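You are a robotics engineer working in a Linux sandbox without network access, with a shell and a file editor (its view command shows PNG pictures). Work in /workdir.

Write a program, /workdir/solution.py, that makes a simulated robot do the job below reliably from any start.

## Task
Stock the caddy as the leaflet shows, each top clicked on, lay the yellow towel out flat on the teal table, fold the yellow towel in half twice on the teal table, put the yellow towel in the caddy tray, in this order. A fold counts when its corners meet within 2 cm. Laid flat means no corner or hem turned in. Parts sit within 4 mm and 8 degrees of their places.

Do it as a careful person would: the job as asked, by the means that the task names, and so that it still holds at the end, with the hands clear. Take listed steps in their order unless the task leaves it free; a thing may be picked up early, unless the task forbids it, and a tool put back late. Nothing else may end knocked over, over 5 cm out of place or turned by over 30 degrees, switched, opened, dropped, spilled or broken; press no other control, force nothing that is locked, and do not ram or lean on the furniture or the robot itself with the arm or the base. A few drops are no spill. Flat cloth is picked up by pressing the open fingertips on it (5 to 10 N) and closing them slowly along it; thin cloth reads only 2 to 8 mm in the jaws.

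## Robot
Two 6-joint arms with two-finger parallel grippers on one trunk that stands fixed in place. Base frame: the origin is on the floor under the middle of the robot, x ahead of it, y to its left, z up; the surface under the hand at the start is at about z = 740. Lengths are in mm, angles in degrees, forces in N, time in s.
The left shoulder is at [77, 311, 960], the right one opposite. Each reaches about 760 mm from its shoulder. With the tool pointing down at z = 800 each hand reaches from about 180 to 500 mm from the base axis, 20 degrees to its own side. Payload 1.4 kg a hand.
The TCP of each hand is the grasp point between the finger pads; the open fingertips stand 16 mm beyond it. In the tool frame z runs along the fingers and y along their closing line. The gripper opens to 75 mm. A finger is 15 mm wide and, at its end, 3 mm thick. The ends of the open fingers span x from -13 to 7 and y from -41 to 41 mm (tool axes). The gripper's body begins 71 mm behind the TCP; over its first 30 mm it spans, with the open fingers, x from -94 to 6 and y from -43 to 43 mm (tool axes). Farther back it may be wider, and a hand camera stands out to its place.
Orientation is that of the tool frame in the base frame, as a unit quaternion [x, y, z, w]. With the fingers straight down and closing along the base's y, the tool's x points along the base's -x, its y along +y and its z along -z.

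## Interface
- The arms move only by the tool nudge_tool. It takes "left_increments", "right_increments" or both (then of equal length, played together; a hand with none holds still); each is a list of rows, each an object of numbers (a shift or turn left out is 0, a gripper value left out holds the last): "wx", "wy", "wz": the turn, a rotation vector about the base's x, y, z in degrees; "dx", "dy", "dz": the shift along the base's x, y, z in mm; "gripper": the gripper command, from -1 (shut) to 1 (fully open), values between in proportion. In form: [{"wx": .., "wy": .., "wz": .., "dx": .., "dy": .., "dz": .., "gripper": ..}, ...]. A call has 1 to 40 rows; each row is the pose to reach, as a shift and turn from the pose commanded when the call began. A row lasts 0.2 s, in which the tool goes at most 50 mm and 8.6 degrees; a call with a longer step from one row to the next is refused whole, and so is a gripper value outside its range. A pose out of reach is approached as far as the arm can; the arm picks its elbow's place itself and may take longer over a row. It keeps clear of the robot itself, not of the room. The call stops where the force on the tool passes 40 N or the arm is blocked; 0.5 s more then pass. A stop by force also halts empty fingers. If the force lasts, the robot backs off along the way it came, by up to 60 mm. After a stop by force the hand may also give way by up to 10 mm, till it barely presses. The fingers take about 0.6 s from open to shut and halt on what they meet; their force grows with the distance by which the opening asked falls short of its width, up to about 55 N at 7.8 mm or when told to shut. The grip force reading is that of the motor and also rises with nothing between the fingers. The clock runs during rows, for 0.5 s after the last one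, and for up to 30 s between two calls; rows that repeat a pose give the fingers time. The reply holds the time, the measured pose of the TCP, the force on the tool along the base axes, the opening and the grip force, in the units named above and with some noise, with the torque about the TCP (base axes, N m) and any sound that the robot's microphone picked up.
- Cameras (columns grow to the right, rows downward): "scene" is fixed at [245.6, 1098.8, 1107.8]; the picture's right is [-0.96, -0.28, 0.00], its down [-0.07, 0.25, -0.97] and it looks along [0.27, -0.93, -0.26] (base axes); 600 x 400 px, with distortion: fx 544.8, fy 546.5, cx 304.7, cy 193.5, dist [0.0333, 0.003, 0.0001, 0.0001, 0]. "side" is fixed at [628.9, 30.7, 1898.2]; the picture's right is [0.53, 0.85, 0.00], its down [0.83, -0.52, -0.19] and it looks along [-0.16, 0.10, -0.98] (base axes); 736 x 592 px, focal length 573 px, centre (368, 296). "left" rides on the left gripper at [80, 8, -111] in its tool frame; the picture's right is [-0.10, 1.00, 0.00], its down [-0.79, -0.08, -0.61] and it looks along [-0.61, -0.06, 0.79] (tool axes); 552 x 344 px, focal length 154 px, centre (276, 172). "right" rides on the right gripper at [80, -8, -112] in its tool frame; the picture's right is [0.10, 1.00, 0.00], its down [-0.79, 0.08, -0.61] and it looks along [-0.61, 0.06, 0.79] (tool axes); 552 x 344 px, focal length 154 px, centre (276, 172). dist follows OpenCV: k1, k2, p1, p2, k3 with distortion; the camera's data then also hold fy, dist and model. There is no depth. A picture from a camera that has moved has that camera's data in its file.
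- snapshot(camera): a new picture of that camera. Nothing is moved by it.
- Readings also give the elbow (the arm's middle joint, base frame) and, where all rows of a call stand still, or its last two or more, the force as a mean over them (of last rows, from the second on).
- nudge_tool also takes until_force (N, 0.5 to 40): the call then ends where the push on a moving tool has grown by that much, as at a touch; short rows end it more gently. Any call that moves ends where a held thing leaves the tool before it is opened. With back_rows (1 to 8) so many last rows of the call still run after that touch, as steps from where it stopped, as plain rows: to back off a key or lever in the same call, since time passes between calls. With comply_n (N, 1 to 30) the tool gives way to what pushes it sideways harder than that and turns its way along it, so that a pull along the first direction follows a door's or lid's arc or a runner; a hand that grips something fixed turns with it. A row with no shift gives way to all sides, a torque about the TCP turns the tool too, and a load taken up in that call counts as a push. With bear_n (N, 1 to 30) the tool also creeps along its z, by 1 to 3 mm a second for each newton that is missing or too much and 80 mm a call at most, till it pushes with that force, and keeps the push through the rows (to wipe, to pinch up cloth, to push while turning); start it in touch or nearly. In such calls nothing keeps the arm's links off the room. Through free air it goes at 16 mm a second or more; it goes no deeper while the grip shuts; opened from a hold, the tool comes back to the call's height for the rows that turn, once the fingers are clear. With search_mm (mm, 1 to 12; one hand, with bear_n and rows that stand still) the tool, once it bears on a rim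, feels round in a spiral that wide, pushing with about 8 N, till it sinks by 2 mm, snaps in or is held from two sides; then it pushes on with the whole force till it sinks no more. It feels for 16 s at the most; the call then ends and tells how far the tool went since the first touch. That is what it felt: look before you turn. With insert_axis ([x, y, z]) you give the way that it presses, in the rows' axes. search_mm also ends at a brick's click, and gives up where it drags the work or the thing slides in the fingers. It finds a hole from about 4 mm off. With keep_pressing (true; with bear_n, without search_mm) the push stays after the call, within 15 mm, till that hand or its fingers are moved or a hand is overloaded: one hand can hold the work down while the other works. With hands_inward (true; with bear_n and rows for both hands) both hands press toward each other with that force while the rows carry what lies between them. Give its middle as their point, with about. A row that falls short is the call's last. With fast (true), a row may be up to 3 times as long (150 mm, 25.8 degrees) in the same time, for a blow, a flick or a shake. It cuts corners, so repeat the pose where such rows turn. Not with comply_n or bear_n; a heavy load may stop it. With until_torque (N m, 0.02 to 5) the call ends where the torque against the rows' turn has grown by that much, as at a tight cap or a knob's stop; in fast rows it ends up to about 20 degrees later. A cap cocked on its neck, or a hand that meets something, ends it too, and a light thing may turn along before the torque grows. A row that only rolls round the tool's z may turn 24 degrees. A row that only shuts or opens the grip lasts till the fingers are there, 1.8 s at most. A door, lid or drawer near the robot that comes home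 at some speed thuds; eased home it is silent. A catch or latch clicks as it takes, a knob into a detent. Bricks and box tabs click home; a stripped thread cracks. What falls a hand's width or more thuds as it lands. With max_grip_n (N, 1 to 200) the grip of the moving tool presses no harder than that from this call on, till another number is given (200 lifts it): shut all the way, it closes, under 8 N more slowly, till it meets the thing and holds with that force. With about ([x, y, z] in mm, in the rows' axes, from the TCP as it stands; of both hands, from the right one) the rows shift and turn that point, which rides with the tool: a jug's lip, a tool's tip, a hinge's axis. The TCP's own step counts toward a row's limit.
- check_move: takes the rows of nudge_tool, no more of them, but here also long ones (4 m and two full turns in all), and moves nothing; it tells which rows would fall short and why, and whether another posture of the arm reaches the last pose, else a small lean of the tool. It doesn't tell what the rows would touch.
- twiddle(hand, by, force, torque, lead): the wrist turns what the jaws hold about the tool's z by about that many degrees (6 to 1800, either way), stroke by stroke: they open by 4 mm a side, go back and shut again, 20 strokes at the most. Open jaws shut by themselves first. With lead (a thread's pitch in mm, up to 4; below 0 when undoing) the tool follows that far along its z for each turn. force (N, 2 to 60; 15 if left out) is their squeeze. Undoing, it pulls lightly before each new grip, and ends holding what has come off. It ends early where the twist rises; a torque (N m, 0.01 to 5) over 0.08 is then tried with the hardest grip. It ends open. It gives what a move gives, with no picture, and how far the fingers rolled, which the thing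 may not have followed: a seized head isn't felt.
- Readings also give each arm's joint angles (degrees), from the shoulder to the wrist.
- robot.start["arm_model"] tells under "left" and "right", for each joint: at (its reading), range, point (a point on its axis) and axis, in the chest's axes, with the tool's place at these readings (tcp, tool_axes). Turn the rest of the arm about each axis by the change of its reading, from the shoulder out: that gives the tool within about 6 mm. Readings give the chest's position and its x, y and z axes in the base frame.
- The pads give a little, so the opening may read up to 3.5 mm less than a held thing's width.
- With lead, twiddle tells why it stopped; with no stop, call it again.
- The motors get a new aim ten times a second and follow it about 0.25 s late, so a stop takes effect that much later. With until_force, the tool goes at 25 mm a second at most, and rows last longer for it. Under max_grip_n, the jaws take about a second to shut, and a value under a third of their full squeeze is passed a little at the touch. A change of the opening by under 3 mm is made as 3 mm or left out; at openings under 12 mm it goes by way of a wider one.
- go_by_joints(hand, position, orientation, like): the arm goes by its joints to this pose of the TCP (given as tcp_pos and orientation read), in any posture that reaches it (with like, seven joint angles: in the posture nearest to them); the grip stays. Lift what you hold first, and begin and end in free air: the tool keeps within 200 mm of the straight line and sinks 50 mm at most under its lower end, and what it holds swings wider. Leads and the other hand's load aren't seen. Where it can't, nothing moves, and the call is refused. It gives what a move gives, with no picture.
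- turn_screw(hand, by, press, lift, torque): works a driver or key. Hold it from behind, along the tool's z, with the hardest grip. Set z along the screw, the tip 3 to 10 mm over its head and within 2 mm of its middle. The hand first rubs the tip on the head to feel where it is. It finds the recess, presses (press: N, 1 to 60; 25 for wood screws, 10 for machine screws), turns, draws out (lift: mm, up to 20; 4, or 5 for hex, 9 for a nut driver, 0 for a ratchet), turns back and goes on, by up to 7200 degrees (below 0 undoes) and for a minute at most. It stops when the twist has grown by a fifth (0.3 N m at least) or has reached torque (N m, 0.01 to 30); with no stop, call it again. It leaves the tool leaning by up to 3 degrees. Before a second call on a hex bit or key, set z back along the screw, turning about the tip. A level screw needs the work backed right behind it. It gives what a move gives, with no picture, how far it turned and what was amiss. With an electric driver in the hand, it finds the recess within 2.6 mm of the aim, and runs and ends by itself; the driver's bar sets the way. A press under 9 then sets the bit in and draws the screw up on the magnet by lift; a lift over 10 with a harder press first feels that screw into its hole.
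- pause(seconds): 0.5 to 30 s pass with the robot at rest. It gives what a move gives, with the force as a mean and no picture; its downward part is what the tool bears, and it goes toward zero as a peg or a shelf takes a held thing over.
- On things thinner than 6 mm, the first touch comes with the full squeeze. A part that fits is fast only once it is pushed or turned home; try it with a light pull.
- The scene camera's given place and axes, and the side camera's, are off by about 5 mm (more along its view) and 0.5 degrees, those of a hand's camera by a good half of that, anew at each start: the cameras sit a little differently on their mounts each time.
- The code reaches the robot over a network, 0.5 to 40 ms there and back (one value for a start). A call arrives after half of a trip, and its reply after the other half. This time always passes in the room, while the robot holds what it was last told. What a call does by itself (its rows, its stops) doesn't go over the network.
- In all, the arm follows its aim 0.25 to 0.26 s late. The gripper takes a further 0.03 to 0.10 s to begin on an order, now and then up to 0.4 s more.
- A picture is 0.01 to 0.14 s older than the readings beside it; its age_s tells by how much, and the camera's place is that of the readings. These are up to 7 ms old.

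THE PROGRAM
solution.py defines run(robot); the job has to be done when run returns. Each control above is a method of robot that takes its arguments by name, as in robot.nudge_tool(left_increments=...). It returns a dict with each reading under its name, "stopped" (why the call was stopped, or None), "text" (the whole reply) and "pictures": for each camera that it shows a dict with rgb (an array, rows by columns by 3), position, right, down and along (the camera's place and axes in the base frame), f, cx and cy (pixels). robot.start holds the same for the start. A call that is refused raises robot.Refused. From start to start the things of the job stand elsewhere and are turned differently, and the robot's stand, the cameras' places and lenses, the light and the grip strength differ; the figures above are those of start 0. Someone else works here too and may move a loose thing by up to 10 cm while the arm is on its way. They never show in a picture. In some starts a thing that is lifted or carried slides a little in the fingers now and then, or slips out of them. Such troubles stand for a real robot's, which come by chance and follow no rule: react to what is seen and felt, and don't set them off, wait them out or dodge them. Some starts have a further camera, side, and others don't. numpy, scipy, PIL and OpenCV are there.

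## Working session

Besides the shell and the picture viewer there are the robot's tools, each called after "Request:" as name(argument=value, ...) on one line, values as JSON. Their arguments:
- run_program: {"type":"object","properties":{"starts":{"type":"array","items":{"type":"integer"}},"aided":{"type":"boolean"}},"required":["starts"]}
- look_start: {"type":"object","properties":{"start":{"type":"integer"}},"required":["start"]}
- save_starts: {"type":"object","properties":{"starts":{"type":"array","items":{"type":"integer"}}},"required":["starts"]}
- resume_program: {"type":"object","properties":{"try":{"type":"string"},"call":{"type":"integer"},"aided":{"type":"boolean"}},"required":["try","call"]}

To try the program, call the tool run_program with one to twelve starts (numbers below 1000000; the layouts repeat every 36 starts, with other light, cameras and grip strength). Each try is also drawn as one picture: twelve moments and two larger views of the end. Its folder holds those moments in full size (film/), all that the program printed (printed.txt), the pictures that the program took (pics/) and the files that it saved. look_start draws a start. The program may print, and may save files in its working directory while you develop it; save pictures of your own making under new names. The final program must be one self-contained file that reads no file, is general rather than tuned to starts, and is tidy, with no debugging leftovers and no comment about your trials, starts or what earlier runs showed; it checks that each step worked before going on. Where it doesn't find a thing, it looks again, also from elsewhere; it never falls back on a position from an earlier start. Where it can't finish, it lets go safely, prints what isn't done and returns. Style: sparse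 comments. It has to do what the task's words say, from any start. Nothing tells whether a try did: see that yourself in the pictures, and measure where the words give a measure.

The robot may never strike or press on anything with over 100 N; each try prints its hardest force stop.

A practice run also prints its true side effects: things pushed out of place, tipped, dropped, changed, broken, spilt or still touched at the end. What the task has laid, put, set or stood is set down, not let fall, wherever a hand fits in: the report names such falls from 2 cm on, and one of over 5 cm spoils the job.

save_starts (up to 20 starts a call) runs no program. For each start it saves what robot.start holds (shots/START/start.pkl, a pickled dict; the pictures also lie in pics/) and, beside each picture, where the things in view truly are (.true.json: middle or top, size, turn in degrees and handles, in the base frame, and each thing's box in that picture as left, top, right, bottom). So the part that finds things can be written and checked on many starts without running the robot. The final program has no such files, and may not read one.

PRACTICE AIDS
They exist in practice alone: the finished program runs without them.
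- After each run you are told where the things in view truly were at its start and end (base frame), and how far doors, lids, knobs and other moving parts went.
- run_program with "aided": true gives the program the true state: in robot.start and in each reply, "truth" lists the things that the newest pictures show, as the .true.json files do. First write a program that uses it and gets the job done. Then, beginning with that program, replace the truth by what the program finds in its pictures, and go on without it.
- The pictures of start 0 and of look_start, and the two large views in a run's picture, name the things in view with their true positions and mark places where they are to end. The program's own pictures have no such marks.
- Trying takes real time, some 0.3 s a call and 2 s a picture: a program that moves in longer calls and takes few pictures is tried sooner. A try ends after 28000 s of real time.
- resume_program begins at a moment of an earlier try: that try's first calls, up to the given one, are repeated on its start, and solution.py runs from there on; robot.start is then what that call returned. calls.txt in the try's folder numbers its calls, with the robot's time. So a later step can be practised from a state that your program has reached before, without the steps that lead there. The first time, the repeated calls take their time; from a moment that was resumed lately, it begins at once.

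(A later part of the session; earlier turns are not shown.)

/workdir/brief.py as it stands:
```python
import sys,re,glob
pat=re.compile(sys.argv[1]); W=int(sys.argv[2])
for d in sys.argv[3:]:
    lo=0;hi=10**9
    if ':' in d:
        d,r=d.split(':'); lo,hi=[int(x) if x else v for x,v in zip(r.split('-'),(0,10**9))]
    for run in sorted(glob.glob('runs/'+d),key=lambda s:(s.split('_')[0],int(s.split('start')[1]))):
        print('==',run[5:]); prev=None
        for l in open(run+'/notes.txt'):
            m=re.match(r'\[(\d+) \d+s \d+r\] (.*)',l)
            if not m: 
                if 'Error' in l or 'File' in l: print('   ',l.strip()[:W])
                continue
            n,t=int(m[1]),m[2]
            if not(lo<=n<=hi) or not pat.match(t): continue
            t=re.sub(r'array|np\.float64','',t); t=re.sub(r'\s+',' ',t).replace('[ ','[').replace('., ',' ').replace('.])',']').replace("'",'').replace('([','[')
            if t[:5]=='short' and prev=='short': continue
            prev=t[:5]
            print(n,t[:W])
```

```bash
cd /workdir; cat src/a_base.py src/e_motion.py
```

```text
"""Stock the caddy, lay the towel flat, fold it twice and put it in the tray.

The hand cameras first calibrate both arms against the caddy and the table. All places are
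in that calibrated frame (mm), with the table's top at z = TABLE.
"""
import copy
import itertools
import re

import cv2
import numpy as np

TABLE = 740.0
TIP = 16.0
OPEN = 75.0
UP = np.array([0.0, 0.0, 1.0])
DOWN = np.diag([-1.0, 1.0, -1.0])
norm = np.linalg.norm


class Failure(Exception):
    pass


def turn(vector):
    return cv2.Rodrigues(np.asarray(vector, float))[0]


def turn_of(rotation):
    return cv2.Rodrigues(np.ascontiguousarray(rotation))[0].ravel()


def unit(vector):
    return vector / (norm(vector, axis=-1, keepdims=True) + 1e-12)


def cross(a, b):
    return a[..., 0] * b[..., 1] - a[..., 1] * b[..., 0]


def heading(degrees):
    return np.array([np.cos(np.radians(degrees)), np.sin(np.radians(degrees))])


def bearing(vector):
    return float(np.degrees(np.arctan2(vector[1], vector[0])))


def wrap(degrees, period=360.0):
    return (degrees + period / 2) % period - period / 2


def at_height(xy, height):
    return np.array([xy[0], xy[1], TABLE + height])


def attitude(yaw, tilt=0.0, lean=0.0):
    """The tool with its back toward yaw, its fingers swung that way by tilt and leftward by lean."""
    yaw, tilt, lean = np.radians([yaw, tilt, lean])
    return turn([0, 0, yaw]) @ turn([0, -tilt, 0]) @ turn([lean, 0, 0]) @ DOWN


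def swung(R, way, degrees):
    """The attitude with its fingers swung that way."""
    return turn(np.radians(degrees) * np.array([way[1], -way[0], 0])) @ R


def rings(profile, count=40):
    angles = np.linspace(0, 2 * np.pi, count, endpoint=False)
    return np.vstack([np.c_[r * np.cos(angles), r * np.sin(angles), np.full(count, z)] for r, z in profile])


def line(a, b, count, margin=0.0):
    return np.asarray(a, float) + np.linspace(margin, 1 - margin, count)[:, None] * np.subtract(b, a)


def hand_points(opening):
    """Points on the fingers, the gripper's body, the wrist and the camera, in the tool frame."""
    points = []
    for z, front, thick in ((16, -8, 3), (7, -15, 5), (-4, -22, 7), (-14, -31, 10), (-24, -40, 14), (-39, -62, 20),
                            (-50, -92, 25), (-66, -92, 25)):
        points += [(x, side * (opening / 2 + y), z) for x in np.linspace(front, 5, 2 + (5 - front) // 14)
                   for y in (0, thick) for side in (-1, 1)]
    points += [(x, y, z) for x in np.linspace(-94, 6, 7) for y in np.linspace(-45, 45, 6) for z in (-66, -90)]
    points += [(x, y, z) for x in (40, 72, 88, 104) for y in (-20, 0, 20) for z in (-102, -118, -134)]
    return np.vstack([points, rings([(32, -115), (32, -140), (32, -165)], 10) - [44, 0, 0],
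                      rings([(50, -180), (50, -220)], 12) - [65, 0, 0]])


class Model:
    """An arm's kinematics, with the errors of its joint readings, its camera mount and its base."""

    JOINTS = [0, 1, 3, 4, 5, 6]
    # Joint offsets, mount shift, mount turn, base shift, base tilt, sag of four joints per N m.
    MEAN = np.r_[np.zeros(16), np.radians([-0.9, 0.04, 0.0, 0.35, 0.6])]
    SPREAD = np.r_[np.radians([0.5, 0.7, 0.7, 3, 3, 3]), 3.5, 3, 3.5, np.radians([0.35] * 3), 12, 4, 4,
                   np.radians([0.25, 0.4, 0.04, 0.04, 0.3, 0.4])]
    PLAY = np.radians([0.1, 0.05, 0.05, 0.07, 0.07, 0.07])
    MASSES = np.array([1.4, 1.0, 0.4, 0.4, 0.9])
    STIFFNESS = np.array([78.0, 78.0, 78.0, 11.0, 10.0, 10.0])

    def __init__(self, start, side):
        told, chest = start["arm_model"][side], np.array(start["chest position"]).round()
        self.zero = np.radians(told["at"])[self.JOINTS]
        self.limits = np.radians(np.add(told["range"], [3, -3]))[self.JOINTS].T
        self.points = np.array(told["point"])[self.JOINTS] + chest
        self.axes = unit(np.array(told["axis"])[self.JOINTS])
        self.tcp = np.array(told["tcp"]) + chest
        self.frame = turn(turn_of(np.array(told["tool_axes"]).T))
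        self.base = self.points[0]
        picture = start["pictures"][side]
        p, R = self.chain(np.radians(start[side + "_joint angles"])[self.JOINTS])[:2]
        self.mount = (picture["position"] - p) @ R
        self.mount_axes = R.T @ turn(turn_of(np.column_stack([picture[k] for k in ("right", "down", "along")])))
        self.errors = self.MEAN.copy()
        self.fingers = None

    def chain(self, q):
        R, t, points, axes = np.eye(3), np.zeros(3), [], []
        for point, axis, angle in zip(self.points, self.axes, q - self.zero):
            points.append(R @ point + t)
            axes.append(R @ axis)
            step = turn(axis * angle)
            t, R = t + R @ (point - step @ point), R @ step
        return R @ self.tcp + t, R @ self.frame, np.array(points), np.array(axes)

    def load(self, q):
        p, R, points, axes = self.chain(q)
        centres = np.vstack([(points[1:4] + points[2:5]) / 2, points[5], p + R @ [-35, 0, -100]])
        arms = [self.MASSES[j - 1:] @ (centres[j - 1:] - points[j]) for j in range(1, 5)]
        return 9.81e-3 * (np.cross(arms, -UP) * axes[1:5]).sum(1)

    def offsets(self, q):
        return self.errors[:6] + np.r_[0, self.errors[17:] * self.load(q), 0]

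    def tool(self, q):
        p, R = self.chain(q + self.offsets(q))[:2]
        tilt = turn([*self.errors[15:17], 0])
        return self.base + self.errors[12:15] + tilt @ (p - self.base), tilt @ R

    def eye(self):
        """The camera's place and axes in the tool frame."""
        return self.mount + self.errors[6:9], turn(self.errors[9:12]) @ self.mount_axes

    def camera(self, q):
        """The camera's pose, and how its shift and turn follow from the errors."""
        (p, R), (shift, axes) = self.tool(q), self.eye()
        place = p + R @ shift
        read, frame, points, spins = self.chain(q + self.errors[:6])
        joints = np.r_[np.cross(spins, read + frame @ shift - points).T, spins.T]
        slope = np.zeros((6, len(self.errors)))
        slope[:, :6], slope[:, 17:] = joints, joints[:, 1:5] * self.load(q)
        slope[:3, 6:9], slope[3:, 9:12], slope[:3, 12:15] = R, R, np.eye(3)
        slope[:, 15:17] = np.r_[np.cross(np.eye(3)[:2], place - self.base).T, np.eye(3)[:, :2]]
        return place, R @ axes, slope

    def solve(self, p, R, limits, q=None):
        """Joint angles for a pose, and by how much they miss it. At a joint's end the attitude gives way first."""
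        if q is None:
            radial, way = bearing(p - self.base), self.axes[0, 2]
            swing = np.degrees(np.arctan2(R[:2, 2] @ heading(radial), -R[2, 2]))
            q = np.radians([way * radial, 50, 90, 50 - swing, 90, way * wrap(radial + 90 - bearing(R[:, 1]))])
        for _ in range(40):
            q = np.clip(q, *limits)
            got, frame, points, axes = self.chain(q)
            miss = np.r_[p - got, 200 * turn_of(R @ frame.T)]
            J = np.r_[np.cross(axes, got - points).T, 200 * axes.T]
            step = np.linalg.solve(J.T @ J + 25 * np.eye(6), J.T @ miss)
            stuck = np.where(step < 0, q <= limits[0], q >= limits[1])
            if stuck.any():
                weights = np.repeat([1, 0.2], 3)
                J = J * weights[:, None] * ~stuck
                step = np.linalg.solve(J.T @ J + 25 * np.eye(6), J.T @ (weights * miss))
            if norm(step) < 1e-4:
                break
            q = q + step * min(1, 0.4 / np.abs(step).max())
        return np.clip(q, *limits), norm(miss)

    def joints(self, p, R):
        """The joint readings that bring the tool to this pose, and by how much they miss it."""
        tilt = turn([*self.errors[15:17], 0])
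        q, miss = self.solve(self.base + tilt.T @ (p - self.base - self.errors[12:15]), tilt.T @ R,
                             self.limits + self.errors[:6])
        return q - self.offsets(q - self.errors[:6]), miss

    def attainable(self, track):
        """The commanded (place, attitude, opening) items, kept within the joints' ranges."""
        q, items = None, []
        for p, R, opening in track:
            q, miss = self.solve(p, R, self.limits, q)
            items.append((p, R, opening) if miss < 0.5 else (*self.chain(q)[:2], opening))
        return items

    def bend(self, p, R):
        """The elbow's angle at this pose, or 0 where it is out of reach. A stretched arm shakes and reads badly."""
        q, miss = self.joints(p, R)
        return np.degrees(q[2]) * (miss < 0.5)

    def reaches(self, p, R, bend=25.0):
        return self.bend(p, R) > bend

    def body(self, p, R):
        """Points on the hand and on the forearm at this pose."""
        elbow, wrist = self.chain(self.joints(p, R)[0])[2][2:4]
        around = rings([(70, 0), (45, 55), (45, -55)], 8)
        return np.vstack([p + hand_points(50) @ R.T, (line(elbow, wrist, 6)[:, None] + around).reshape(-1, 3)])

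    def command(self, p, R, force=None):
        """The pose to ask for, so that the soft joints rest at (p, R) and push with that force."""
        q = self.joints(p, R)[0]
        if force is not None:
            got, _, points, axes = self.chain(q)
            q = q + 1e-3 * np.cross(axes, got - points) @ force / self.STIFFNESS
        return self.chain(q)[:2]


def clearance(poses, opening, obstacles, held=None, table=True):
    points = hand_points(opening)
    if held:
        points = np.vstack([points, held.kind.clouds[0][::3] @ held.axes.T + held.origin])
    points = np.array([p + points @ R.T for p, R in poses])
    wrist = points[:, (hand_points(opening)[:, 2] < -30).nonzero()[0], 2].min() - TABLE
    return min([wrist] * table + [obstacle.gap(points).min() for obstacle in obstacles])


def apart(first, second):
    return norm(first[:, None] - second, axis=2).min()


def glide(start, end, count):
    """Even steps from one (place, attitude, opening) to another."""
    swing = turn_of(end[1] @ start[1].T)
    return [(start[0] + t * (end[0] - start[0]), turn(t * swing) @ start[1], start[2] + t * (end[2] - start[2]))
            for t in np.linspace(0, 1, count + 1)[1:]]


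def rows_for(start, end, pace):
    return max(norm(end[0] - start[0]) / pace, np.degrees(norm(turn_of(end[1] @ start[1].T))) / 8, 1)


class Step:
    """A pose to go to, the opening to have there and the force to push with; pace is in mm a row."""

    def __init__(self, p, R, opening=None, force=None, pace=45.0, rows=1):
        self.p, self.R, self.opening = np.array(p, float), R, opening
        self.force, self.pace, self.rows = force, pace, rows


class Arm:
    def __init__(self, rig, side):
        self.rig, self.side = rig, side
        self.sign = 1 if side == "left" else -1
        self.model = Model(rig.robot.start, side)
        self.aim = self.model.chain(self.q)[:2]
        self.asked, self.held = OPEN, None

    @property
    def q(self):
        """The joint readings, sharpened by the finer reading of the tool's place."""
        q = np.radians(self.rig.readings[self.side + "_joint angles"])[Model.JOINTS]
        got, _, points, axes = self.model.chain(q)
        J = np.cross(axes, got - points)
        return q + J @ np.linalg.solve(J.T @ J + 4e4 * np.eye(3), self.rig.readings[self.side + "_tcp_pos"] - got)

    @property
    def width(self):
        return self.rig.readings[self.side + "_grip_width"]

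    @property
    def force(self):
        return np.array(self.rig.readings[self.side + "_contact_force"])

    def pose(self):
        return self.model.tool(self.q)

    def radial(self, xy):
        return bearing(np.asarray(xy)[:2] - self.model.base[:2])

    def trust_readings(self):
        """Counts the next move from where the hand is, so that it makes up for the joints' lag."""
        self.aim = self.model.chain(self.q)[:2]

    def move(self, *steps, **options):
        return self.rig.move({self: steps}, **options)

    def arc(self, start, end, count=None):
        """Poses from one to another, swinging round the arm's base."""
        base, polar = self.model.base[:2], []
        for p, R in (start, end):
            angle = self.radial(p)
            polar.append((np.array([norm(p[:2] - base), angle, p[2]]), turn(-np.radians(angle) * UP) @ R))
        (a, first), (b, last) = polar
        rolls = [np.radians(wrap(bearing(R[:, 1]) - 90)) for R in (first, last)]
        first, last = turn(-rolls[0] * UP) @ first, turn(-rolls[1] * UP) @ last
        count = count or int(np.ceil(max(norm(end[0] - start[0]) / 85, abs(rolls[1] - rolls[0]) / 0.25, 1)))
        poses = []
        for t in np.linspace(0, 1, count + 1)[1:]:
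            radius, angle, z = a + t * (b - a)
            yaw = np.radians(angle) + rolls[0] + t * (rolls[1] - rolls[0])
            poses.append((np.r_[base + radius * heading(angle), z],
                          turn(yaw * UP) @ turn(t * turn_of(last @ first.T)) @ first))
        return poses

    def within_reach(self, p, R, pull=0.0, bend=35.0):
        inward = -np.r_[heading(self.radial(p)), 0]
        pull = min(pull, max(norm((p - self.model.base)[:2]) - 260, 0))
        for shift in (0, 15, 30, 50, 75, 100, 140, -20, -40):
            if self.model.reaches(p + (pull + shift) * inward, R, bend):
                return p + (pull + shift) * inward
        return None

    def swung(self, R, xy, degrees):
        """The attitude with its fingers swung away from the arm's base."""
        return swung(R, heading(self.radial(xy)), degrees)

    def raised(self, p, R, height, pull):
        for frame, degrees in itertools.product((R, attitude(bearing(R[:, 1]) - 90)), (0, 15, 30)):
            frame = self.swung(frame, p, degrees)
            place = self.within_reach(np.r_[p[:2], height], frame, pull)
            if place is not None:
                return place, frame
        return None

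    def route(self, p, R, obstacles, opening=None):
        """Steps up, over and down to a pose, as low as the obstacles allow."""
        start, options = self.pose(), []
        width = self.width if self.held else max(self.width, opening or 0)
        for pull, rise in [(pull, rise) for pull in (0, 70, 140) for rise in (0, 20, 40, 65, 95, 130)]:
            height = max(start[0][2], p[2]) + rise
            ends = [self.raised(*pose, height, pull) for pose in (start, (p, R))]
            if None in ends:
                continue
            poses = [ends[0], *self.arc(*ends), (p, R)]
            dense = [ends[0], *self.arc(*ends, 4 * len(poses)), *((at, R) for at in line(ends[1][0], p, 5)[1:3])]
            room = min(clearance(dense, width, obstacles, self.held), 14)
            options.append((room - 0.01 * len(options), poses))
            if room == 14:
                break
        room, poses = max(options, key=lambda option: option[0], default=(-1, None))
        note("route room", room, len(options)) if room < 13 else None  #dev
        if room < min(clearance([start], width, obstacles, self.held) - 8, 0) or poses is None:
            raise Failure("no free way for the %s hand" % self.side)
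        if norm(poses[0][0] - start[0]) < 1 and np.allclose(poses[0][1], start[1]):
            poses = poses[1:]
        if len(poses) > 1 and norm(poses[-2][0] - p) < 1 and np.allclose(poses[-2][1], R):
            poses = poses[:-1]
        pace = 35 if self.held else 45
        return [Step(*pose, None if k == 0 and len(poses) > 1 else opening, pace=pace) for k, pose in enumerate(poses)]

    def settle(self, p, R, within=1.0, tries=2):
        for _ in range(tries):
            at, frame = self.pose()
            if norm(at - p) < within and norm(turn_of(R @ frame.T)) < 0.01:
                break
            self.trust_readings()
            self.move(Step(p, R))

    def snap(self):
        if self.q[2] < np.radians(50):
            self.rig.call("pause", seconds=1.5)
        picture = self.rig.call("snapshot", camera=self.side)["pictures"][self.side]
        return View(self.model, self.q, self.width, picture)


class Rig:
    def __init__(self, robot):
        self.robot, self.readings, self.heard = robot, dict(robot.start), ""
        self.left, self.right = self.arms = [Arm(self, "left"), Arm(self, "right")]

    def call(self, name, **arguments):
        reply = getattr(self.robot, name)(**arguments)
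        self.readings.update(reply)
        self.heard += str(reply.get("heard", ""))
        return reply

    def move(self, plans, rest=1, **options):
        """Plays the arms' steps side by side. Returns why it stopped short, or None."""
        tracks = {arm: [(*arm.aim, arm.asked)] for arm in plans}
        for steps in zip(*plans.values()):
            legs = [(track[-1], (*arm.model.command(step.p, step.R, step.force),
                                 track[-1][2] if step.opening is None else step.opening))
                    for (arm, track), step in zip(tracks.items(), steps)]
            count = np.ceil(max(max(rows_for(*leg, step.pace), step.rows) for step, leg in zip(steps, legs)))
            for track, leg in zip(tracks.values(), legs):
                track += glide(*leg, int(count))
        return self.play({arm: arm.model.attainable(track[1:]) for arm, track in tracks.items()}, rest, options)

    def play(self, tracks, rest, options):
        tracks, setbacks = {arm: track + track[-1:] * rest for arm, track in tracks.items()}, 0
        while any(tracks.values()):
            chunks = {arm: [(*arm.aim, arm.asked)] for arm in tracks}
            for items in zip(*tracks.values()):
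                count = np.ceil(max(rows_for(chunk[-1], item, 48) - 0.01 for chunk, item in zip(chunks.values(), items)))
                for chunk, item in zip(chunks.values(), items):
                    chunk += glide(chunk[-1], item, int(count))
            rows = {arm.side + "_increments": [self.row(arm, *item) for item in chunk[1:41]] for arm, chunk in chunks.items()}
            reply = self.call("nudge_tool", **rows, **options)
            short = dict(re.findall(r"(left|right) hand out of reach.*?row (\d+)", reply["text"]))
            played = min(map(int, short.values()), default=40)
            for arm, chunk in chunks.items():
                p, R, arm.asked = chunk[:played + 1][-1]
                arm.aim, tracks[arm] = (p, R), chunk[played + 1:][2 * len(short):] or chunk[played + 1:][-1:]
                if arm.side in short or reply["stopped"]:
                    arm.trust_readings()
            setbacks += bool(short)
            note("short", [l[60:] for l in reply["text"].splitlines() if "out of reach" in l]) if short else None  #dev
            if reply["stopped"] or setbacks > 4:
                note("stopped:", reply["stopped"])  #dev
                return reply["stopped"] or "out of reach"
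        return None

    @staticmethod
    def row(arm, p, R, opening):
        values = [*(p - arm.aim[0]), *np.degrees(turn_of(R @ arm.aim[1].T)), np.clip(2 * opening / OPEN - 1, -1, 1)]
        return dict(zip(("dx", "dy", "dz", "wx", "wy", "wz", "gripper"), map(float, values)))

    def swing(self, goals, opening=None):
        """Takes hands that are clear of the table's things to their poses."""
        starts = {arm: arm.pose() for arm in goals}
        count = max(len(arm.arc(starts[arm], goal)) for arm, goal in goals.items())
        for arm in goals:
            arm.trust_readings()
        return self.move({arm: [Step(p, R, opening) for p, R in arm.arc(starts[arm], goal, count)]
                          for arm, goal in goals.items()})
```

```bash
cd /workdir; cat src/f_look.py src/y_main.py src/z_dev.py
```

```text
class Cell:
    """The robot and what it knows: looking, finding things and getting about."""

    # x, y, height, yaw, tilt and lean of the left hand and of the right hand.
    SURVEY = [((310, 300, 250, 0, 0, 0), (320, -290, 250, 0, 0, 0)),
              ((350, 390, 200, -45, 0, 15), (330, -80, 220, 60, 15, 0)),
              ((390, 270, 160, 70, 0, -25), (450, -60, 190, 20, 25, 5)),
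              ((320, 190, 160, 25, -8, 10), (290, -130, 170, 105, 0, -15)),
              ((490, 130, 200, -15, 28, 0), (420, -230, 170, -50, -5, 25)),
              ((420, -10, 190, -45, 22, 0), (270, -380, 200, 50, 0, 0)),
              ((270, 130, 180, -95, -5, 10), (500, -300, 220, 30, 25, -15))]

    def __init__(self, robot):
        self.rig = Rig(robot)
        self.left, self.right = self.arms = self.rig.arms
        self.scene = Scene(arm.model for arm in self.arms)

    def other(self, arm):
        return self.right if arm is self.left else self.left

    def survey(self):
        views = {arm: [View(arm.model, arm.q, arm.width, self.rig.robot.start["pictures"][arm.side])]
                 for arm in self.arms}
        for poses in self.SURVEY:
            self.rig.swing({arm: (at_height(pose, pose[2]), attitude(*pose[3:])) for arm, pose in zip(self.arms, poses)})
            for arm in self.arms:
                views[arm].append(arm.snap())
        scene, every = self.scene, views[self.left] + views[self.right]
        scene.caddy = Caddy.search(views[self.left]) or Caddy.search(every, range(-40, 50, 10))
        if scene.caddy is None:
            raise Failure("the caddy is not in sight")
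        rim = scene.caddy.world(rings([(150, 25)]))
        for arm in self.arms:
            fit_fingers(views[arm])
            for view in sorted(views[arm], key=lambda view: -view.sees(rim).sum() / norm(view.p - rim.mean(0))):
                view.place()
                scene.add(view)
            for view in views[arm]:
                view.place()
                view.mask_hand()
            scene.find_table([view for view in every if view.marks])
        scene.leaflet, scene.towel = Leaflet.search(every), Heap.search(every)
        for name in KINDS:
            self.spot(name, every, self.table_grid())
        for view in every:
            scene.register(view)
        scene.views = [view for view in every if view.marks]
        scene.kept = len(scene.views)
        scene.adjust(3)
        for view in every:
            view.forget()
        self.report("survey")  #dev

    def near_edge(self):
        edge = self.scene.edges.get("near")
        return edge.xy[0] if edge else self.scene.caddy.xy[0] - Caddy.HALF[0]

    def table_grid(self, around=None, reach=170):
        left = self.scene.edges["left"].xy[1] if "left" in self.scene.edges else 650.0
        low, high = np.array([self.near_edge(), -650.0]), np.array([self.near_edge() + 640, min(left, 650)])
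        if around is not None:
            low, high = np.maximum(low, around - reach), np.minimum(high, around + reach)
        return Grid(low, high, 3)

    def spot(self, name, views, grid):
        scene = self.scene
        clouds = [cloud for part in scene.parts.values() if part.name != name for cloud in part.clouds()]
        part = Part.search(name, [view.without(clouds) for view in views], grid,
                           scene.obstacles(scene.parts.get(name), scene.towel, Trunk))
        if part:
            scene.parts[name] = part
        return part

    def look(self, arm):
        view = arm.snap()
        self.take_in(arm, view)
        return view

    def take_in(self, arm, view):
        clear = view.clear.copy()
        if arm.held:
            arm.held.cover(view, view.clear, 0, 3)
        self.scene.add(view)
        view.clear = clear

    def go(self, arm, p, R, opening=None, but=()):
        if norm((self.other(arm).pose()[0] - p)[:2]) < 400 or (self.other(arm).pose()[0][1] - p[1]) * arm.sign > -300:
            self.park(self.other(arm))
        arm.trust_readings()
        return arm.move(*arm.route(p, R, self.scene.obstacles(*but), opening))

    def routes(self, goals):
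        """Routes of equal length for the hands, and how near they come to each other."""
        routes = {arm: arm.route(*goal, self.scene.obstacles(), OPEN) for arm, goal in goals.items()}
        count = max(map(len, routes.values()))
        routes = {arm: steps + steps[-1:] * (count - len(steps)) for arm, steps in routes.items()}
        bodies = [[arm.model.body(step.p, step.R) for step in routes[arm]] if arm in routes
                  else [arm.model.body(*arm.pose())] * count for arm in self.arms]
        return routes, min(map(apart, *bodies))

    def go_together(self, goals):
        routes, room = self.routes(goals)
        if room < 25 + 35 * (len(goals) == 1):
            for arm in self.arms:
                self.park(arm)
            routes = self.routes(goals)[0]
        for arm in goals:
            arm.trust_readings()
        return self.rig.move(routes)

    def park(self, arm):
        p, R = at_height((250, 430 * arm.sign), 200), attitude(20 * arm.sign)
        if norm(arm.pose()[0] - p) > 30:
            arm.trust_readings()
            arm.move(*arm.route(p, R, self.scene.obstacles()))

    def vantage(self, arm, xy, distance, turned=0.0):
        """A free pose from which the arm's camera has the place in sight."""
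        yaw = arm.radial(xy) + turned
        for tilt in (0, 10, 20, 30, 40, 50):
            R = attitude(yaw, tilt)
            p = at_height(xy, 0) - distance * R[:, 2]
            p[2] = max(p[2], TABLE + 135)
            if arm.model.reaches(p, R, 48) and clearance([(p, R)], OPEN, self.scene.obstacles()) > 15:
                return p, R
        return None

    def nearest_arm(self, xy):
        return min(self.arms, key=lambda arm: norm(xy - arm.model.base[:2]))

    def seek(self, name):
        """Looks for a part round the place where it was last seen, and then all over the table."""
        old = self.scene.parts.get(name)
        last = self.scene.caddy.xy - [0, 280] if old is None else old.xy
        views = []
        for shift in ((0, 0), (-90, -110), (110, 100), (110, -110), (-90, 110), (40, -300), (240, 0), (-40, 330)):
            xy = np.maximum(last + shift, [self.near_edge() + 70, -600])
            arm = self.nearest_arm(xy)
            pose = self.vantage(arm, xy, 190)
            if pose:
                self.go(arm, *pose, OPEN)
                views.append(self.look(arm))
                part = self.spot(name, views, self.table_grid()) or self.spot(name, views[-1:], self.table_grid())
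                if part:
                    return part
        raise Failure("the %s is not to be found" % name)

    def check_caddy(self, arm, view):
        """Whether the caddy is where it was; if not, finds it again."""
        view = view.without([cloud for part in self.scene.parts.values() for cloud in part.clouds()])
        if arm.held:
            arm.held.cover(view, view.clear, 0, 3)
        hits, count = support(view, Landmark.match(self.scene.caddy, view, 3), 1.5)
        note("caddy support", hits, count)  #dev
        if count < 12 or hits > 0.35 * count:
            return True
        self.seek_caddy(arm)
        return False

    def recheck_caddy(self, view):
        """Finds the caddy in a view that doesn't show it where it was."""
        if all(mark[0] is not self.scene.caddy for mark in view.marks):
            note("caddy not marked")  #dev
            self.find_caddy([view])

    def find_caddy(self, views):
        scene, old = self.scene, self.scene.caddy
        caddy = Caddy.search(views, np.degrees(old.pose[2]) + np.arange(-30, 31, 3)) if views else None
        if caddy:
            caddy.filled, scene.caddy = old.filled, caddy
            caddy.refine(views)
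            for part in scene.parts.values():
                if part.foot > 0:
                    part.pose[:2] = caddy.world(old.local(part.origin))[:2]
        return caddy

    def seek_caddy(self, arm):
        views = []
        for shift, turned in (((-30, -40), 0), ((-60, 60), -25), ((0, -140), 30)):
            pose = self.vantage(arm, self.scene.caddy.xy + shift, 240, turned)
            if pose:
                self.go(arm, *pose)
                views.append(arm.snap())
        if not self.find_caddy(views):
            raise Failure("the caddy is not to be found")
        for view in views:
            self.take_in(arm, view)

    def withdraw(self):
        """Sets down what a hand still holds, and takes the hands clear."""
        for arm in self.arms:
            if arm.held or arm.asked < 20:
                p, R = arm.pose()
                arm.trust_readings()
                arm.move(Step(*tip_pose(p + tip_of(R), 0, R), pace=5), until_force=12)
                (p, R), arm.held = arm.pose(), None
                arm.move(Step(p, R, min(arm.width + 20, OPEN), rows=4), Step(p + 80 * UP, R, pace=15))
            self.park(arm)


def run(robot):
    cell, left = Cell(robot), ["stock the caddy", "lay the towel flat, fold it twice and put it in the tray"]
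    try:
        cell.survey()
        for worker in (Stocker, Folder):
            worker(cell).run()
            left.pop(0)
    except (Failure, robot.Refused) as failure:
        print("Not done: %s (%s)." % ("; ".join(left), failure))
    try:
        cell.withdraw()
    except (Failure, robot.Refused) as failure:
        print("The hands are not parked (%s)." % failure)


import os, pickle, time, traceback
DEV = {'t0': time.time(), 'log': None, 'n': 0, 'time': 0}
cv2.setNumThreads(1)
np.set_printoptions(precision=1, suppress=True, linewidth=200)


def note(*words):
    text = ' '.join('%.2f' % w if isinstance(w, (float, np.floating)) else str(w) for w in words)
    print('[%d %.0fs %.0fr]' % (DEV['n'], DEV['time'], time.time() - DEV['t0']), text, file=DEV['log'], flush=True)


def keep(name, rgb):
    if DEV['log'] or DEV.get('dir'):
        cv2.imwrite(os.path.join(DEV.get('dir', '.'), '%04d_%s.png' % (DEV['n'], name)), np.clip(rgb, 0, 255).astype(np.uint8)[..., ::-1])


class Recorder:
    def __init__(self, robot):
        self.robot, self.start, self.Refused = robot, robot.start, robot.Refused
        self.file = open('calls.pkl', 'wb'); DEV['log'] = open('notes.txt', 'w'); self.put('start', {}, robot.start)

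    def put(self, name, args, reply):
        r = dict(reply)
        if 'truth' in r: DEV['truth'] = {t['name']: t for t in r['truth']}
        DEV['time'] = r.get('time', DEV['time'])
        r['pictures'] = {k: dict(p, rgb=cv2.imencode('.png', p['rgb'])[1]) for k, p in r.get('pictures', {}).items()}
        pickle.dump((name, args, r), self.file); self.file.flush()

    def __getattr__(self, name):
        def call(**args):
            DEV['n'] += 1
            try: reply = getattr(self.robot, name)(**args)
            except self.Refused as e:
                self.put(name, args, {'refused': str(e)}); note('REFUSED', e); raise
            self.put(name, args, reply)
            return reply
        return call


_run = globals().get('run')


def run(robot):
    robot = Recorder(robot)
    try: globals().get('trial', _run)(robot)
    except Exception:
        note(traceback.format_exc()); print(traceback.format_exc()[-300:])


NAMES = {'tin': 'wax tin', 'applicator': 'wax applicator', 'bottle': 'polish bottle', 'lid': 'wax tin lid', 'cap': 'polish cap', 'grip': 'applicator grip'}


def _offset(self):
    t = DEV.get('truth', {}).get('waxing caddy')
    if t and self.scene.caddy: DEV['off'] = np.r_[self.scene.caddy.xy - t['centre'][:2], 0]
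    return DEV.get('off', np.zeros(3))


def _truth(self, name, foot, view=None, held=False):
    t = DEV.get('truth', {}).get(NAMES[name])
    if not t: return ''
    return 'true-est %s tilt %s' % (np.r_[t['centre'][:2], t['centre'][2] - t['size'][2] / 2] + _offset(self) - foot, t.get('tilt'))


def _report(self, tag):
    s = self.scene
    note(tag, 'caddy', s.caddy.pose, 'off', _offset(self), 'leaflet', s.leaflet and s.leaflet.pose, {k: p.xy for k, p in s.parts.items()})


Cell.truth, Cell.report = _truth, _report


class _Out(pickle.Pickler):
    def persistent_id(self, obj):
        if isinstance(obj, type) and globals().get(obj.__name__) is obj: return obj.__name__
        if isinstance(obj, Recorder) or type(obj).__name__ == 'Replay': return 'robot'
        if isinstance(obj, np.ndarray) and obj.ndim > 1 and obj.size > 150000: return 'none'


def checkpoint(state, tag=''):
    if DEV['log']:
        with open('state_%04d.pkl' % DEV['n'], 'wb') as f: _Out(f).dump(state)
        note('checkpoint', tag)


def restore(path, robot):
    class In(pickle.Unpickler):
        def persistent_load(self, name): return robot if name == 'robot' else None if name == 'none' else globals()[name]
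    DEV['n'] = int(path[-8:-4])
    return In(open(path, 'rb')).load()


def _towel(h):
    t = DEV.get('truth', {}).get('yellow towel')
    return (np.array(t['own_corners']) + _offset(h.cell) - [0, 0, TABLE], t) if t else (None, None)


def true_corner(h, xy):
    c, t = _towel(h)
    if c is None: return ''
    k = int(np.argmin(norm(c[:, :2] - xy, axis=1)))
    return 'true %d at %s' % (k, np.r_[c[k, :2] - xy, c[k, 2]])


def _flat(c): return ' '.join('(%d %d %d)' % tuple(p) for p in c.round())


def held(h, grips, tag):
    for arm in grips: keep(tag.replace(' ', '') + '_' + arm.side, arm.snap().rgb)
    try: keep(tag.replace(' ', '') + '_scene', h.rig.call('snapshot', camera='scene')['pictures']['scene']['rgb']) if tag in ('taut', 'over', 'carried') else None
    except Exception: pass
    c, t = _towel(h)
    note(tag, [(arm.side, arm.width, (h.tip(arm) - [0, 0, TABLE]).round()) for arm in grips], '' if c is None else _flat(c))


def show(h, tag):
    c, t = _towel(h); s = h.shape
    g = Grid(h.last - 250, h.last + 250, 1.25)
    im = np.ascontiguousarray(np.clip(g.average(h.views, lambda v: v.rgb, 3, 0.001)[0], 0, 255).astype(np.uint8))
    f = lambda p: tuple(np.int32(g.cells(p[:2]) + .5))
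    if tag != 'end':
        for p in s.outline: cv2.circle(im, f(p), 0, (255, 0, 0), -1)
        for k in s.corners(160): cv2.putText(im, '%d' % k.angle, f(k.xy - 22 * k.inward + [4, -12]), 0, .4, (0, 0, 0))
    if c is not None:
        for k, p in enumerate(c): cv2.circle(im, f(p), 2, (0, 0, 255), 1); cv2.putText(im, '%d:%d' % (k, p[2]), f(p + [-8 * (k - 1.5), 4, 0]), 0, .35, (255, 255, 255))
        note(tag, _flat(c), 'open', t['lies_open'], 'top', t['top_z'] - TABLE, 'area', s.area / 332 ** 2, 'SPREAD', max(norm((a - b)[:2]) for a in c for b in c))
    keep(tag, im)
    if c is not None and t['lies_open'] < 0.6 and s.measure()[2] < 25 or tag == 'end':
        with open('views_%04d.pkl' % DEV['n'], 'wb') as f: pickle.dump([(np.uint8(v.rgb), np.uint8(v.clear), v.p, v.R, v.focal, v.centre) for v in h.views] + [[k.xy for k in s.quad() or []], c], f)
```

```bash
cd /workdir; python3 brief.py '.' 170 '027_start13' | tail -50
```

```text
== 027_start13
21 survey caddy [317.1 198.4 -0. ] off [-2.9 -6.6 0. ] leaflet [505. 320. 0.1] {bottle: [530.9, 56.9]), tin: [332.2, -146.2]), applicator: [396. , -62.2]), cap: [345.6, 6.1]
21 checkpoint bottle
21 direct bottle [(69.2), 5.0, 7.0]
24 look bottle 0.65 [0.2 0.2] true-est [-1.1 0.3 0. ] tilt 0
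26 look bottle 0.83 [-0.1 0.1] true-est [-0.9 0.3 0. ] tilt 0
28 shut bottle 38.90 [-0.6 0.2 -2.9]
29 held 0.86 [15.7 -0.5 50. ] true-est [-0.9 -0.7 0. ] tilt 0
32 caddy support 27 30
32 aim [-3.2 0.6 -36.7] true-est [-1.1 0.7 0.3] tilt 0
34 aim [-1.2 0.8 -27.2] true-est [-1.1 0.9 -0.2] tilt 1
36 aim [2.3 -1.3 -19. ] true-est [0.5 -0.3 -0. ] tilt 1
38 aim [-0.8 1.1 -19.4] true-est [-0.7 0.2 -0.4] tilt 0
40 aim [0.7 0.4 -17.2] true-est [-0.2 0.5 -0.2] tilt 0
41 peck (0, 0) [-0.7 -0. 0.2] depth 13.70 [0. 0.2 0. ]
44 placed bottle 0.71 [0. 0.2] true-est [-1. -0. 0.] tilt 0
44 checkpoint cap
44 direct cap [0.0, 2.5, 5.0, (10.1)]
46 look cap 0.82 [0.3 0.3] true-est [-0.7 -0.6 0. ] tilt 0
48 look cap 0.82 [0.1 0.5] true-est [-0.5 -0.7 0. ] tilt 0
51 shut cap 21.80 [0.8 -0.1 -1.1]
52 held 0.87 [-2. -0.7 17.6] true-est [0.7 0.2 0. ] tilt 0
55 caddy support 28 40
55 aim [-0.6 0.6 -30.4] true-est [-0.6 0.5 -0.2] tilt 2
57 aim [-0.7 0.5 -25.7] true-est [-0.8 0.4 -0.5] tilt 2
59 aim [0.5 -0.4 -21.8] true-est [-0.6 0.5 -0.6] tilt 2
60 peck (0, 0) [-0.4 -0.3 1.6] depth 13.50 [0.4 -0.2 1.2]
61 push 6 [-0.4 -0.3 -1. ] [0.9 -1.4 6.7] 
62 push 10 [-1.2 -0.3 -2.6] [-1.2 0.8 8.2] snap
66 placed cap 1.00 [-0.7 -0.2] true-est [-0.4 0.2 0.2] tilt 0
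66 checkpoint applicator
66 direct applicator [(66.6), (60.4), (56.6), (56.9)]
68 look applicator 1.00 [0. 0.1] true-est [-0.2 0.5 0. ] tilt 0
70 look applicator 1.00 [0.2 -0.1] true-est [-0.4 0.7 0. ] tilt 0
73 shut applicator 46.60 [1. 0.5 -0.9]
74 held 0.94 [6.5 -0.9 32.2] true-est [-0.2 -0.3 0. ] tilt 0
77 caddy support 22 34
77 aim [-0.9 4.8 -36.4] true-est [-1.8 0.8 0.6] tilt 1
79 aim [-0.3 -0.7 -23. ] true-est [-1.2 1.3 0. ] tilt 0
81 aim [-0.5 -0.6 -21.1] true-est [-1.4 1.4 0.9] tilt 0
82 peck (0, 0) [1.6 -1.2 -1. ] depth 13.70 [3.5 -1.6 -1. ]
85 placed applicator 0.86 [0.6 0.4] true-est [-0.5 0.7 0. ] tilt 0
85 checkpoint grip
85 direct grip []
```

```bash
cd /workdir; python3 brief.py '.' 190 '027_start17' | awk '/checkpoint cap/{f=1} f' | head -70; python3 brief.py '.' 190 '027_start20' | awk '/checkpoint lid/{f=1} f' | head -70
```

```text
42 checkpoint cap
42 direct cap [(42.0)]
45 look cap 0.88 [6.6 -3.5] true-est [-6.7 4. 0. ] tilt 0
45 checkpoint cap
45 direct cap []
45 relay cap right [567.6 4.3] [255.3 -65. ] 25.00
49 look cap 0.90 [-4.1 5.3] true-est [0.4 0.8 0. ] tilt 0
49 checkpoint cap
49 direct cap [(42.5)]
53 look cap 0.92 [0.9 -0.9] true-est [-0.3 1.6 0. ] tilt 0
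56 look cap 0.98 [4.2 -0.8] true-est [-5.6 3.6 0. ] tilt 0
57 checkpoint cap
57 direct cap []
57 relay cap right [570.7 7. ] [255.8 -65. ] 25.00
61 look cap 0.22 [-2.4 0.1] true-est [-3.8 3.8 0. ] tilt 0
61 checkpoint cap
61 direct cap [(46.2)]
65 look cap 0.96 [1.3 -1.3] true-est [-1. 1.6 0. ] tilt 0
68 look cap 1.00 [0.7 -0.5] true-est [-2.5 3.3 0. ] tilt 0
71 shut cap 0.00 [5.7 -2.6 12.6]
72 checkpoint cap
72 direct cap [(40.0)]
75 look cap 0.56 [0.4 0.3] true-est [5.5 3.6 0. ] tilt 0
78 look cap 0.33 [2.2 -1. ] true-est [3.2 5. 0. ] tilt 0
79 checkpoint cap
79 direct cap []
79 relay cap right [577.4 3.1] [256.1 -65. ] 32.00
80 stopped: stopped in row 18 (left hand): the arm was blocked; the commanded pose is now the measured one
82 look cap 0.19 [-1.4 1.3] true-est [-3.2 6.8 0. ] tilt 0
82 checkpoint cap
82 direct cap []
82 relay cap right [572.3 9.9] [256.1 -65. ] 32.00
84 look cap 0.92 [0.1 0. ] true-est [0.4 1.2 0. ] tilt 0
86 look cap 0.96 [-0.1 -0. ] true-est [0.2 1.1 0. ] tilt 0
89 shut cap 21.80 [0.6 0.3 -1.1]
90 held 0.86 [6. 0.2 17.7] true-est [0.2 1. 0. ] tilt 0
93 aim [-1.8 -4.4 -27.8] true-est [0.9 1.7 0.2] tilt 1
94 set down [0.9 3. -1.1]
134 checkpoint lid
134 direct lid [(inf), (inf), inf, inf]
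134 relay lid left [539.6 59.6] [448.1 115. ] 15.00
136 look lid 0.93 [0.1 -0.2] true-est [-2.1 0.6 -0.5] tilt 0
138 look lid 0.96 [0. -0.] true-est [-2.2 0.6 -0.5] tilt 0
140 shut lid 57.00 [0.6 0.5 -2. ]
141 held 0.97 [2. -0.1 17.2] true-est [-2.2 1.5 0.5] tilt 0
144 aim [-0.5 -0.2 -22.6] true-est [-2.2 -0.2 -0.1] tilt 0
145 set down [3. -1.5 1.9]
146 checkpoint lid
146 direct lid [inf, inf, inf, inf]
146 relay lid left [448.1 115. ] [417.8 85. ] 0.00
148 look lid 1.00 [0.3 -0.1] true-est [0.9 -0.9 -0.5] tilt 0
150 look lid 1.00 [-0. 0.1] true-est [-0.6 0.7 -0.5] tilt 0
153 shut lid 57.00 [-2. 1. -1.5]
154 held 0.97 [-3.9 -0. 15.8] true-est [-0.7 -0.6 0.5] tilt 0
157 aim [-0.2 -1.6 -22.1] true-est [-1.7 0.2 -0.6] tilt 0
158 set down [4.1 -2.1 0.8]
159 checkpoint lid
159 direct lid [inf, inf, inf, inf]
159 relay lid left [417.8 85. ] [387.9 55. ] 0.00
161 look lid 0.98 [2.3 -1.8] true-est [1.2 -0.3 -0.5] tilt 0
163 look lid 1.00 [0. -0.] true-est [-0.3 0.6 -0.5] tilt 0
165 shut lid 57.00 [0.2 -0.3 -0.7]
166 held 0.95 [-1.2 -0.1 17.2] true-est [-0.5 -0.3 0.5] tilt 0
169 aim [-1.5 -0.3 -19.1] true-est [-1.2 0.5 -0.6] tilt 0
170 set down [2.3 -1.7 2.9]
171 checkpoint lid
171 direct lid [inf, inf, inf, inf]
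171 relay lid left [387.9 55. ] [417.7 85. ] 0.00
173 look lid 0.98 [0.2 -0.1] true-est [0.2 -1.1 -0.5] tilt 0
175 look lid 1.00 [-0. -0.] true-est [-1.6 0.1 -0.5] tilt 0
177 shut lid 57.00 [0.2 0.2 -2.2]
178 held 0.92 [-1.5 0. 15.7] true-est [-0.3 0.2 0.5] tilt 0
181 aim [-0.1 2.9 -25.1] true-est [-1.5 -0.5 -0.6] tilt 1
182 set down [0.9 0.7 -0.2]
183 checkpoint lid
183 direct lid [inf, inf, inf, inf]
183 relay lid left [417.7 85. ] [387.8 55. ] 0.00
185 look lid 0.98 [0.2 -0.1] true-est [-0.5 0.7 -0.5] tilt 0
187 look lid 1.00 [-0. 0.] true-est [-0.9 1. -0.5] tilt 0
189 shut lid 57.00 [-1.1 -0.3 -2.3]
190 held 0.97 [-1.7 0.1 15.7] true-est [-0.8 -0.2 0.5] tilt 0
193 aim [-2.8 0.2 -21.6] true-est [-1.3 -0.2 -0.1] tilt 0
194 set down [1.2 -0.7 1.4]
195 checkpoint lid
195 direct lid [inf, inf, inf, inf]
195 relay lid left [387.8 55. ] [357.9 85. ] 0.00
197 look lid 1.00 [0. -0.1] true-est [0.5 0.7 -0.5] tilt 0
199 look lid 1.00 [-0. -0.] true-est [-0.3 1.4 -0.5] tilt 0
202 shut lid 57.00 [-0.3 -0.1 -0.7]
203 held 0.97 [-1.2 0.1 17.4] true-est [-1.2 -0.6 0.5] tilt 0
206 aim [-0.9 0.9 -19.1] true-est [-1.3 -0.6 -0.6] tilt 0
207 set down [1.7 -0. 0. ]
208 checkpoint lid
208 direct lid [inf, inf, inf, inf]
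208 relay lid left [357.9 85. ] [327.9 55. ] 0.00
210 look lid 0.98 [0.1 -0.1] true-est [0.4 0.6 -0.5] tilt 0
212 look lid 1.00 [0. 0.1] true-est [-0.4 0.9 -0.5] tilt 0
215 shut lid 57.00 [1.3 0.2 -0.6]
216 held 0.97 [-1.5 0. 17.5] true-est [0.5 -0.2 1.5] tilt 0
219 aim [-0.6 -0.4 -21.2] true-est [-1.1 1. 0.3] tilt 0
220 set down [2.1 -1.7 -0.2]
221 checkpoint lid
221 direct lid [inf, inf, inf, inf]
221 relay lid left [327.9 55. ] [357.9 85. ] 0.00
223 look lid 1.00 [0.1 -0.2] true-est [0.4 -0.4 -0.5] tilt 0
225 look lid 1.00 [-0.1 -0. ] true-est [-0.1 1. -0.5] tilt 0
228 shut lid 57.00 [0.3 -0.1 -1.1]
229 held 0.97 [-0.4 0. 17. ] true-est [0. -0. 0.5] tilt 0
```

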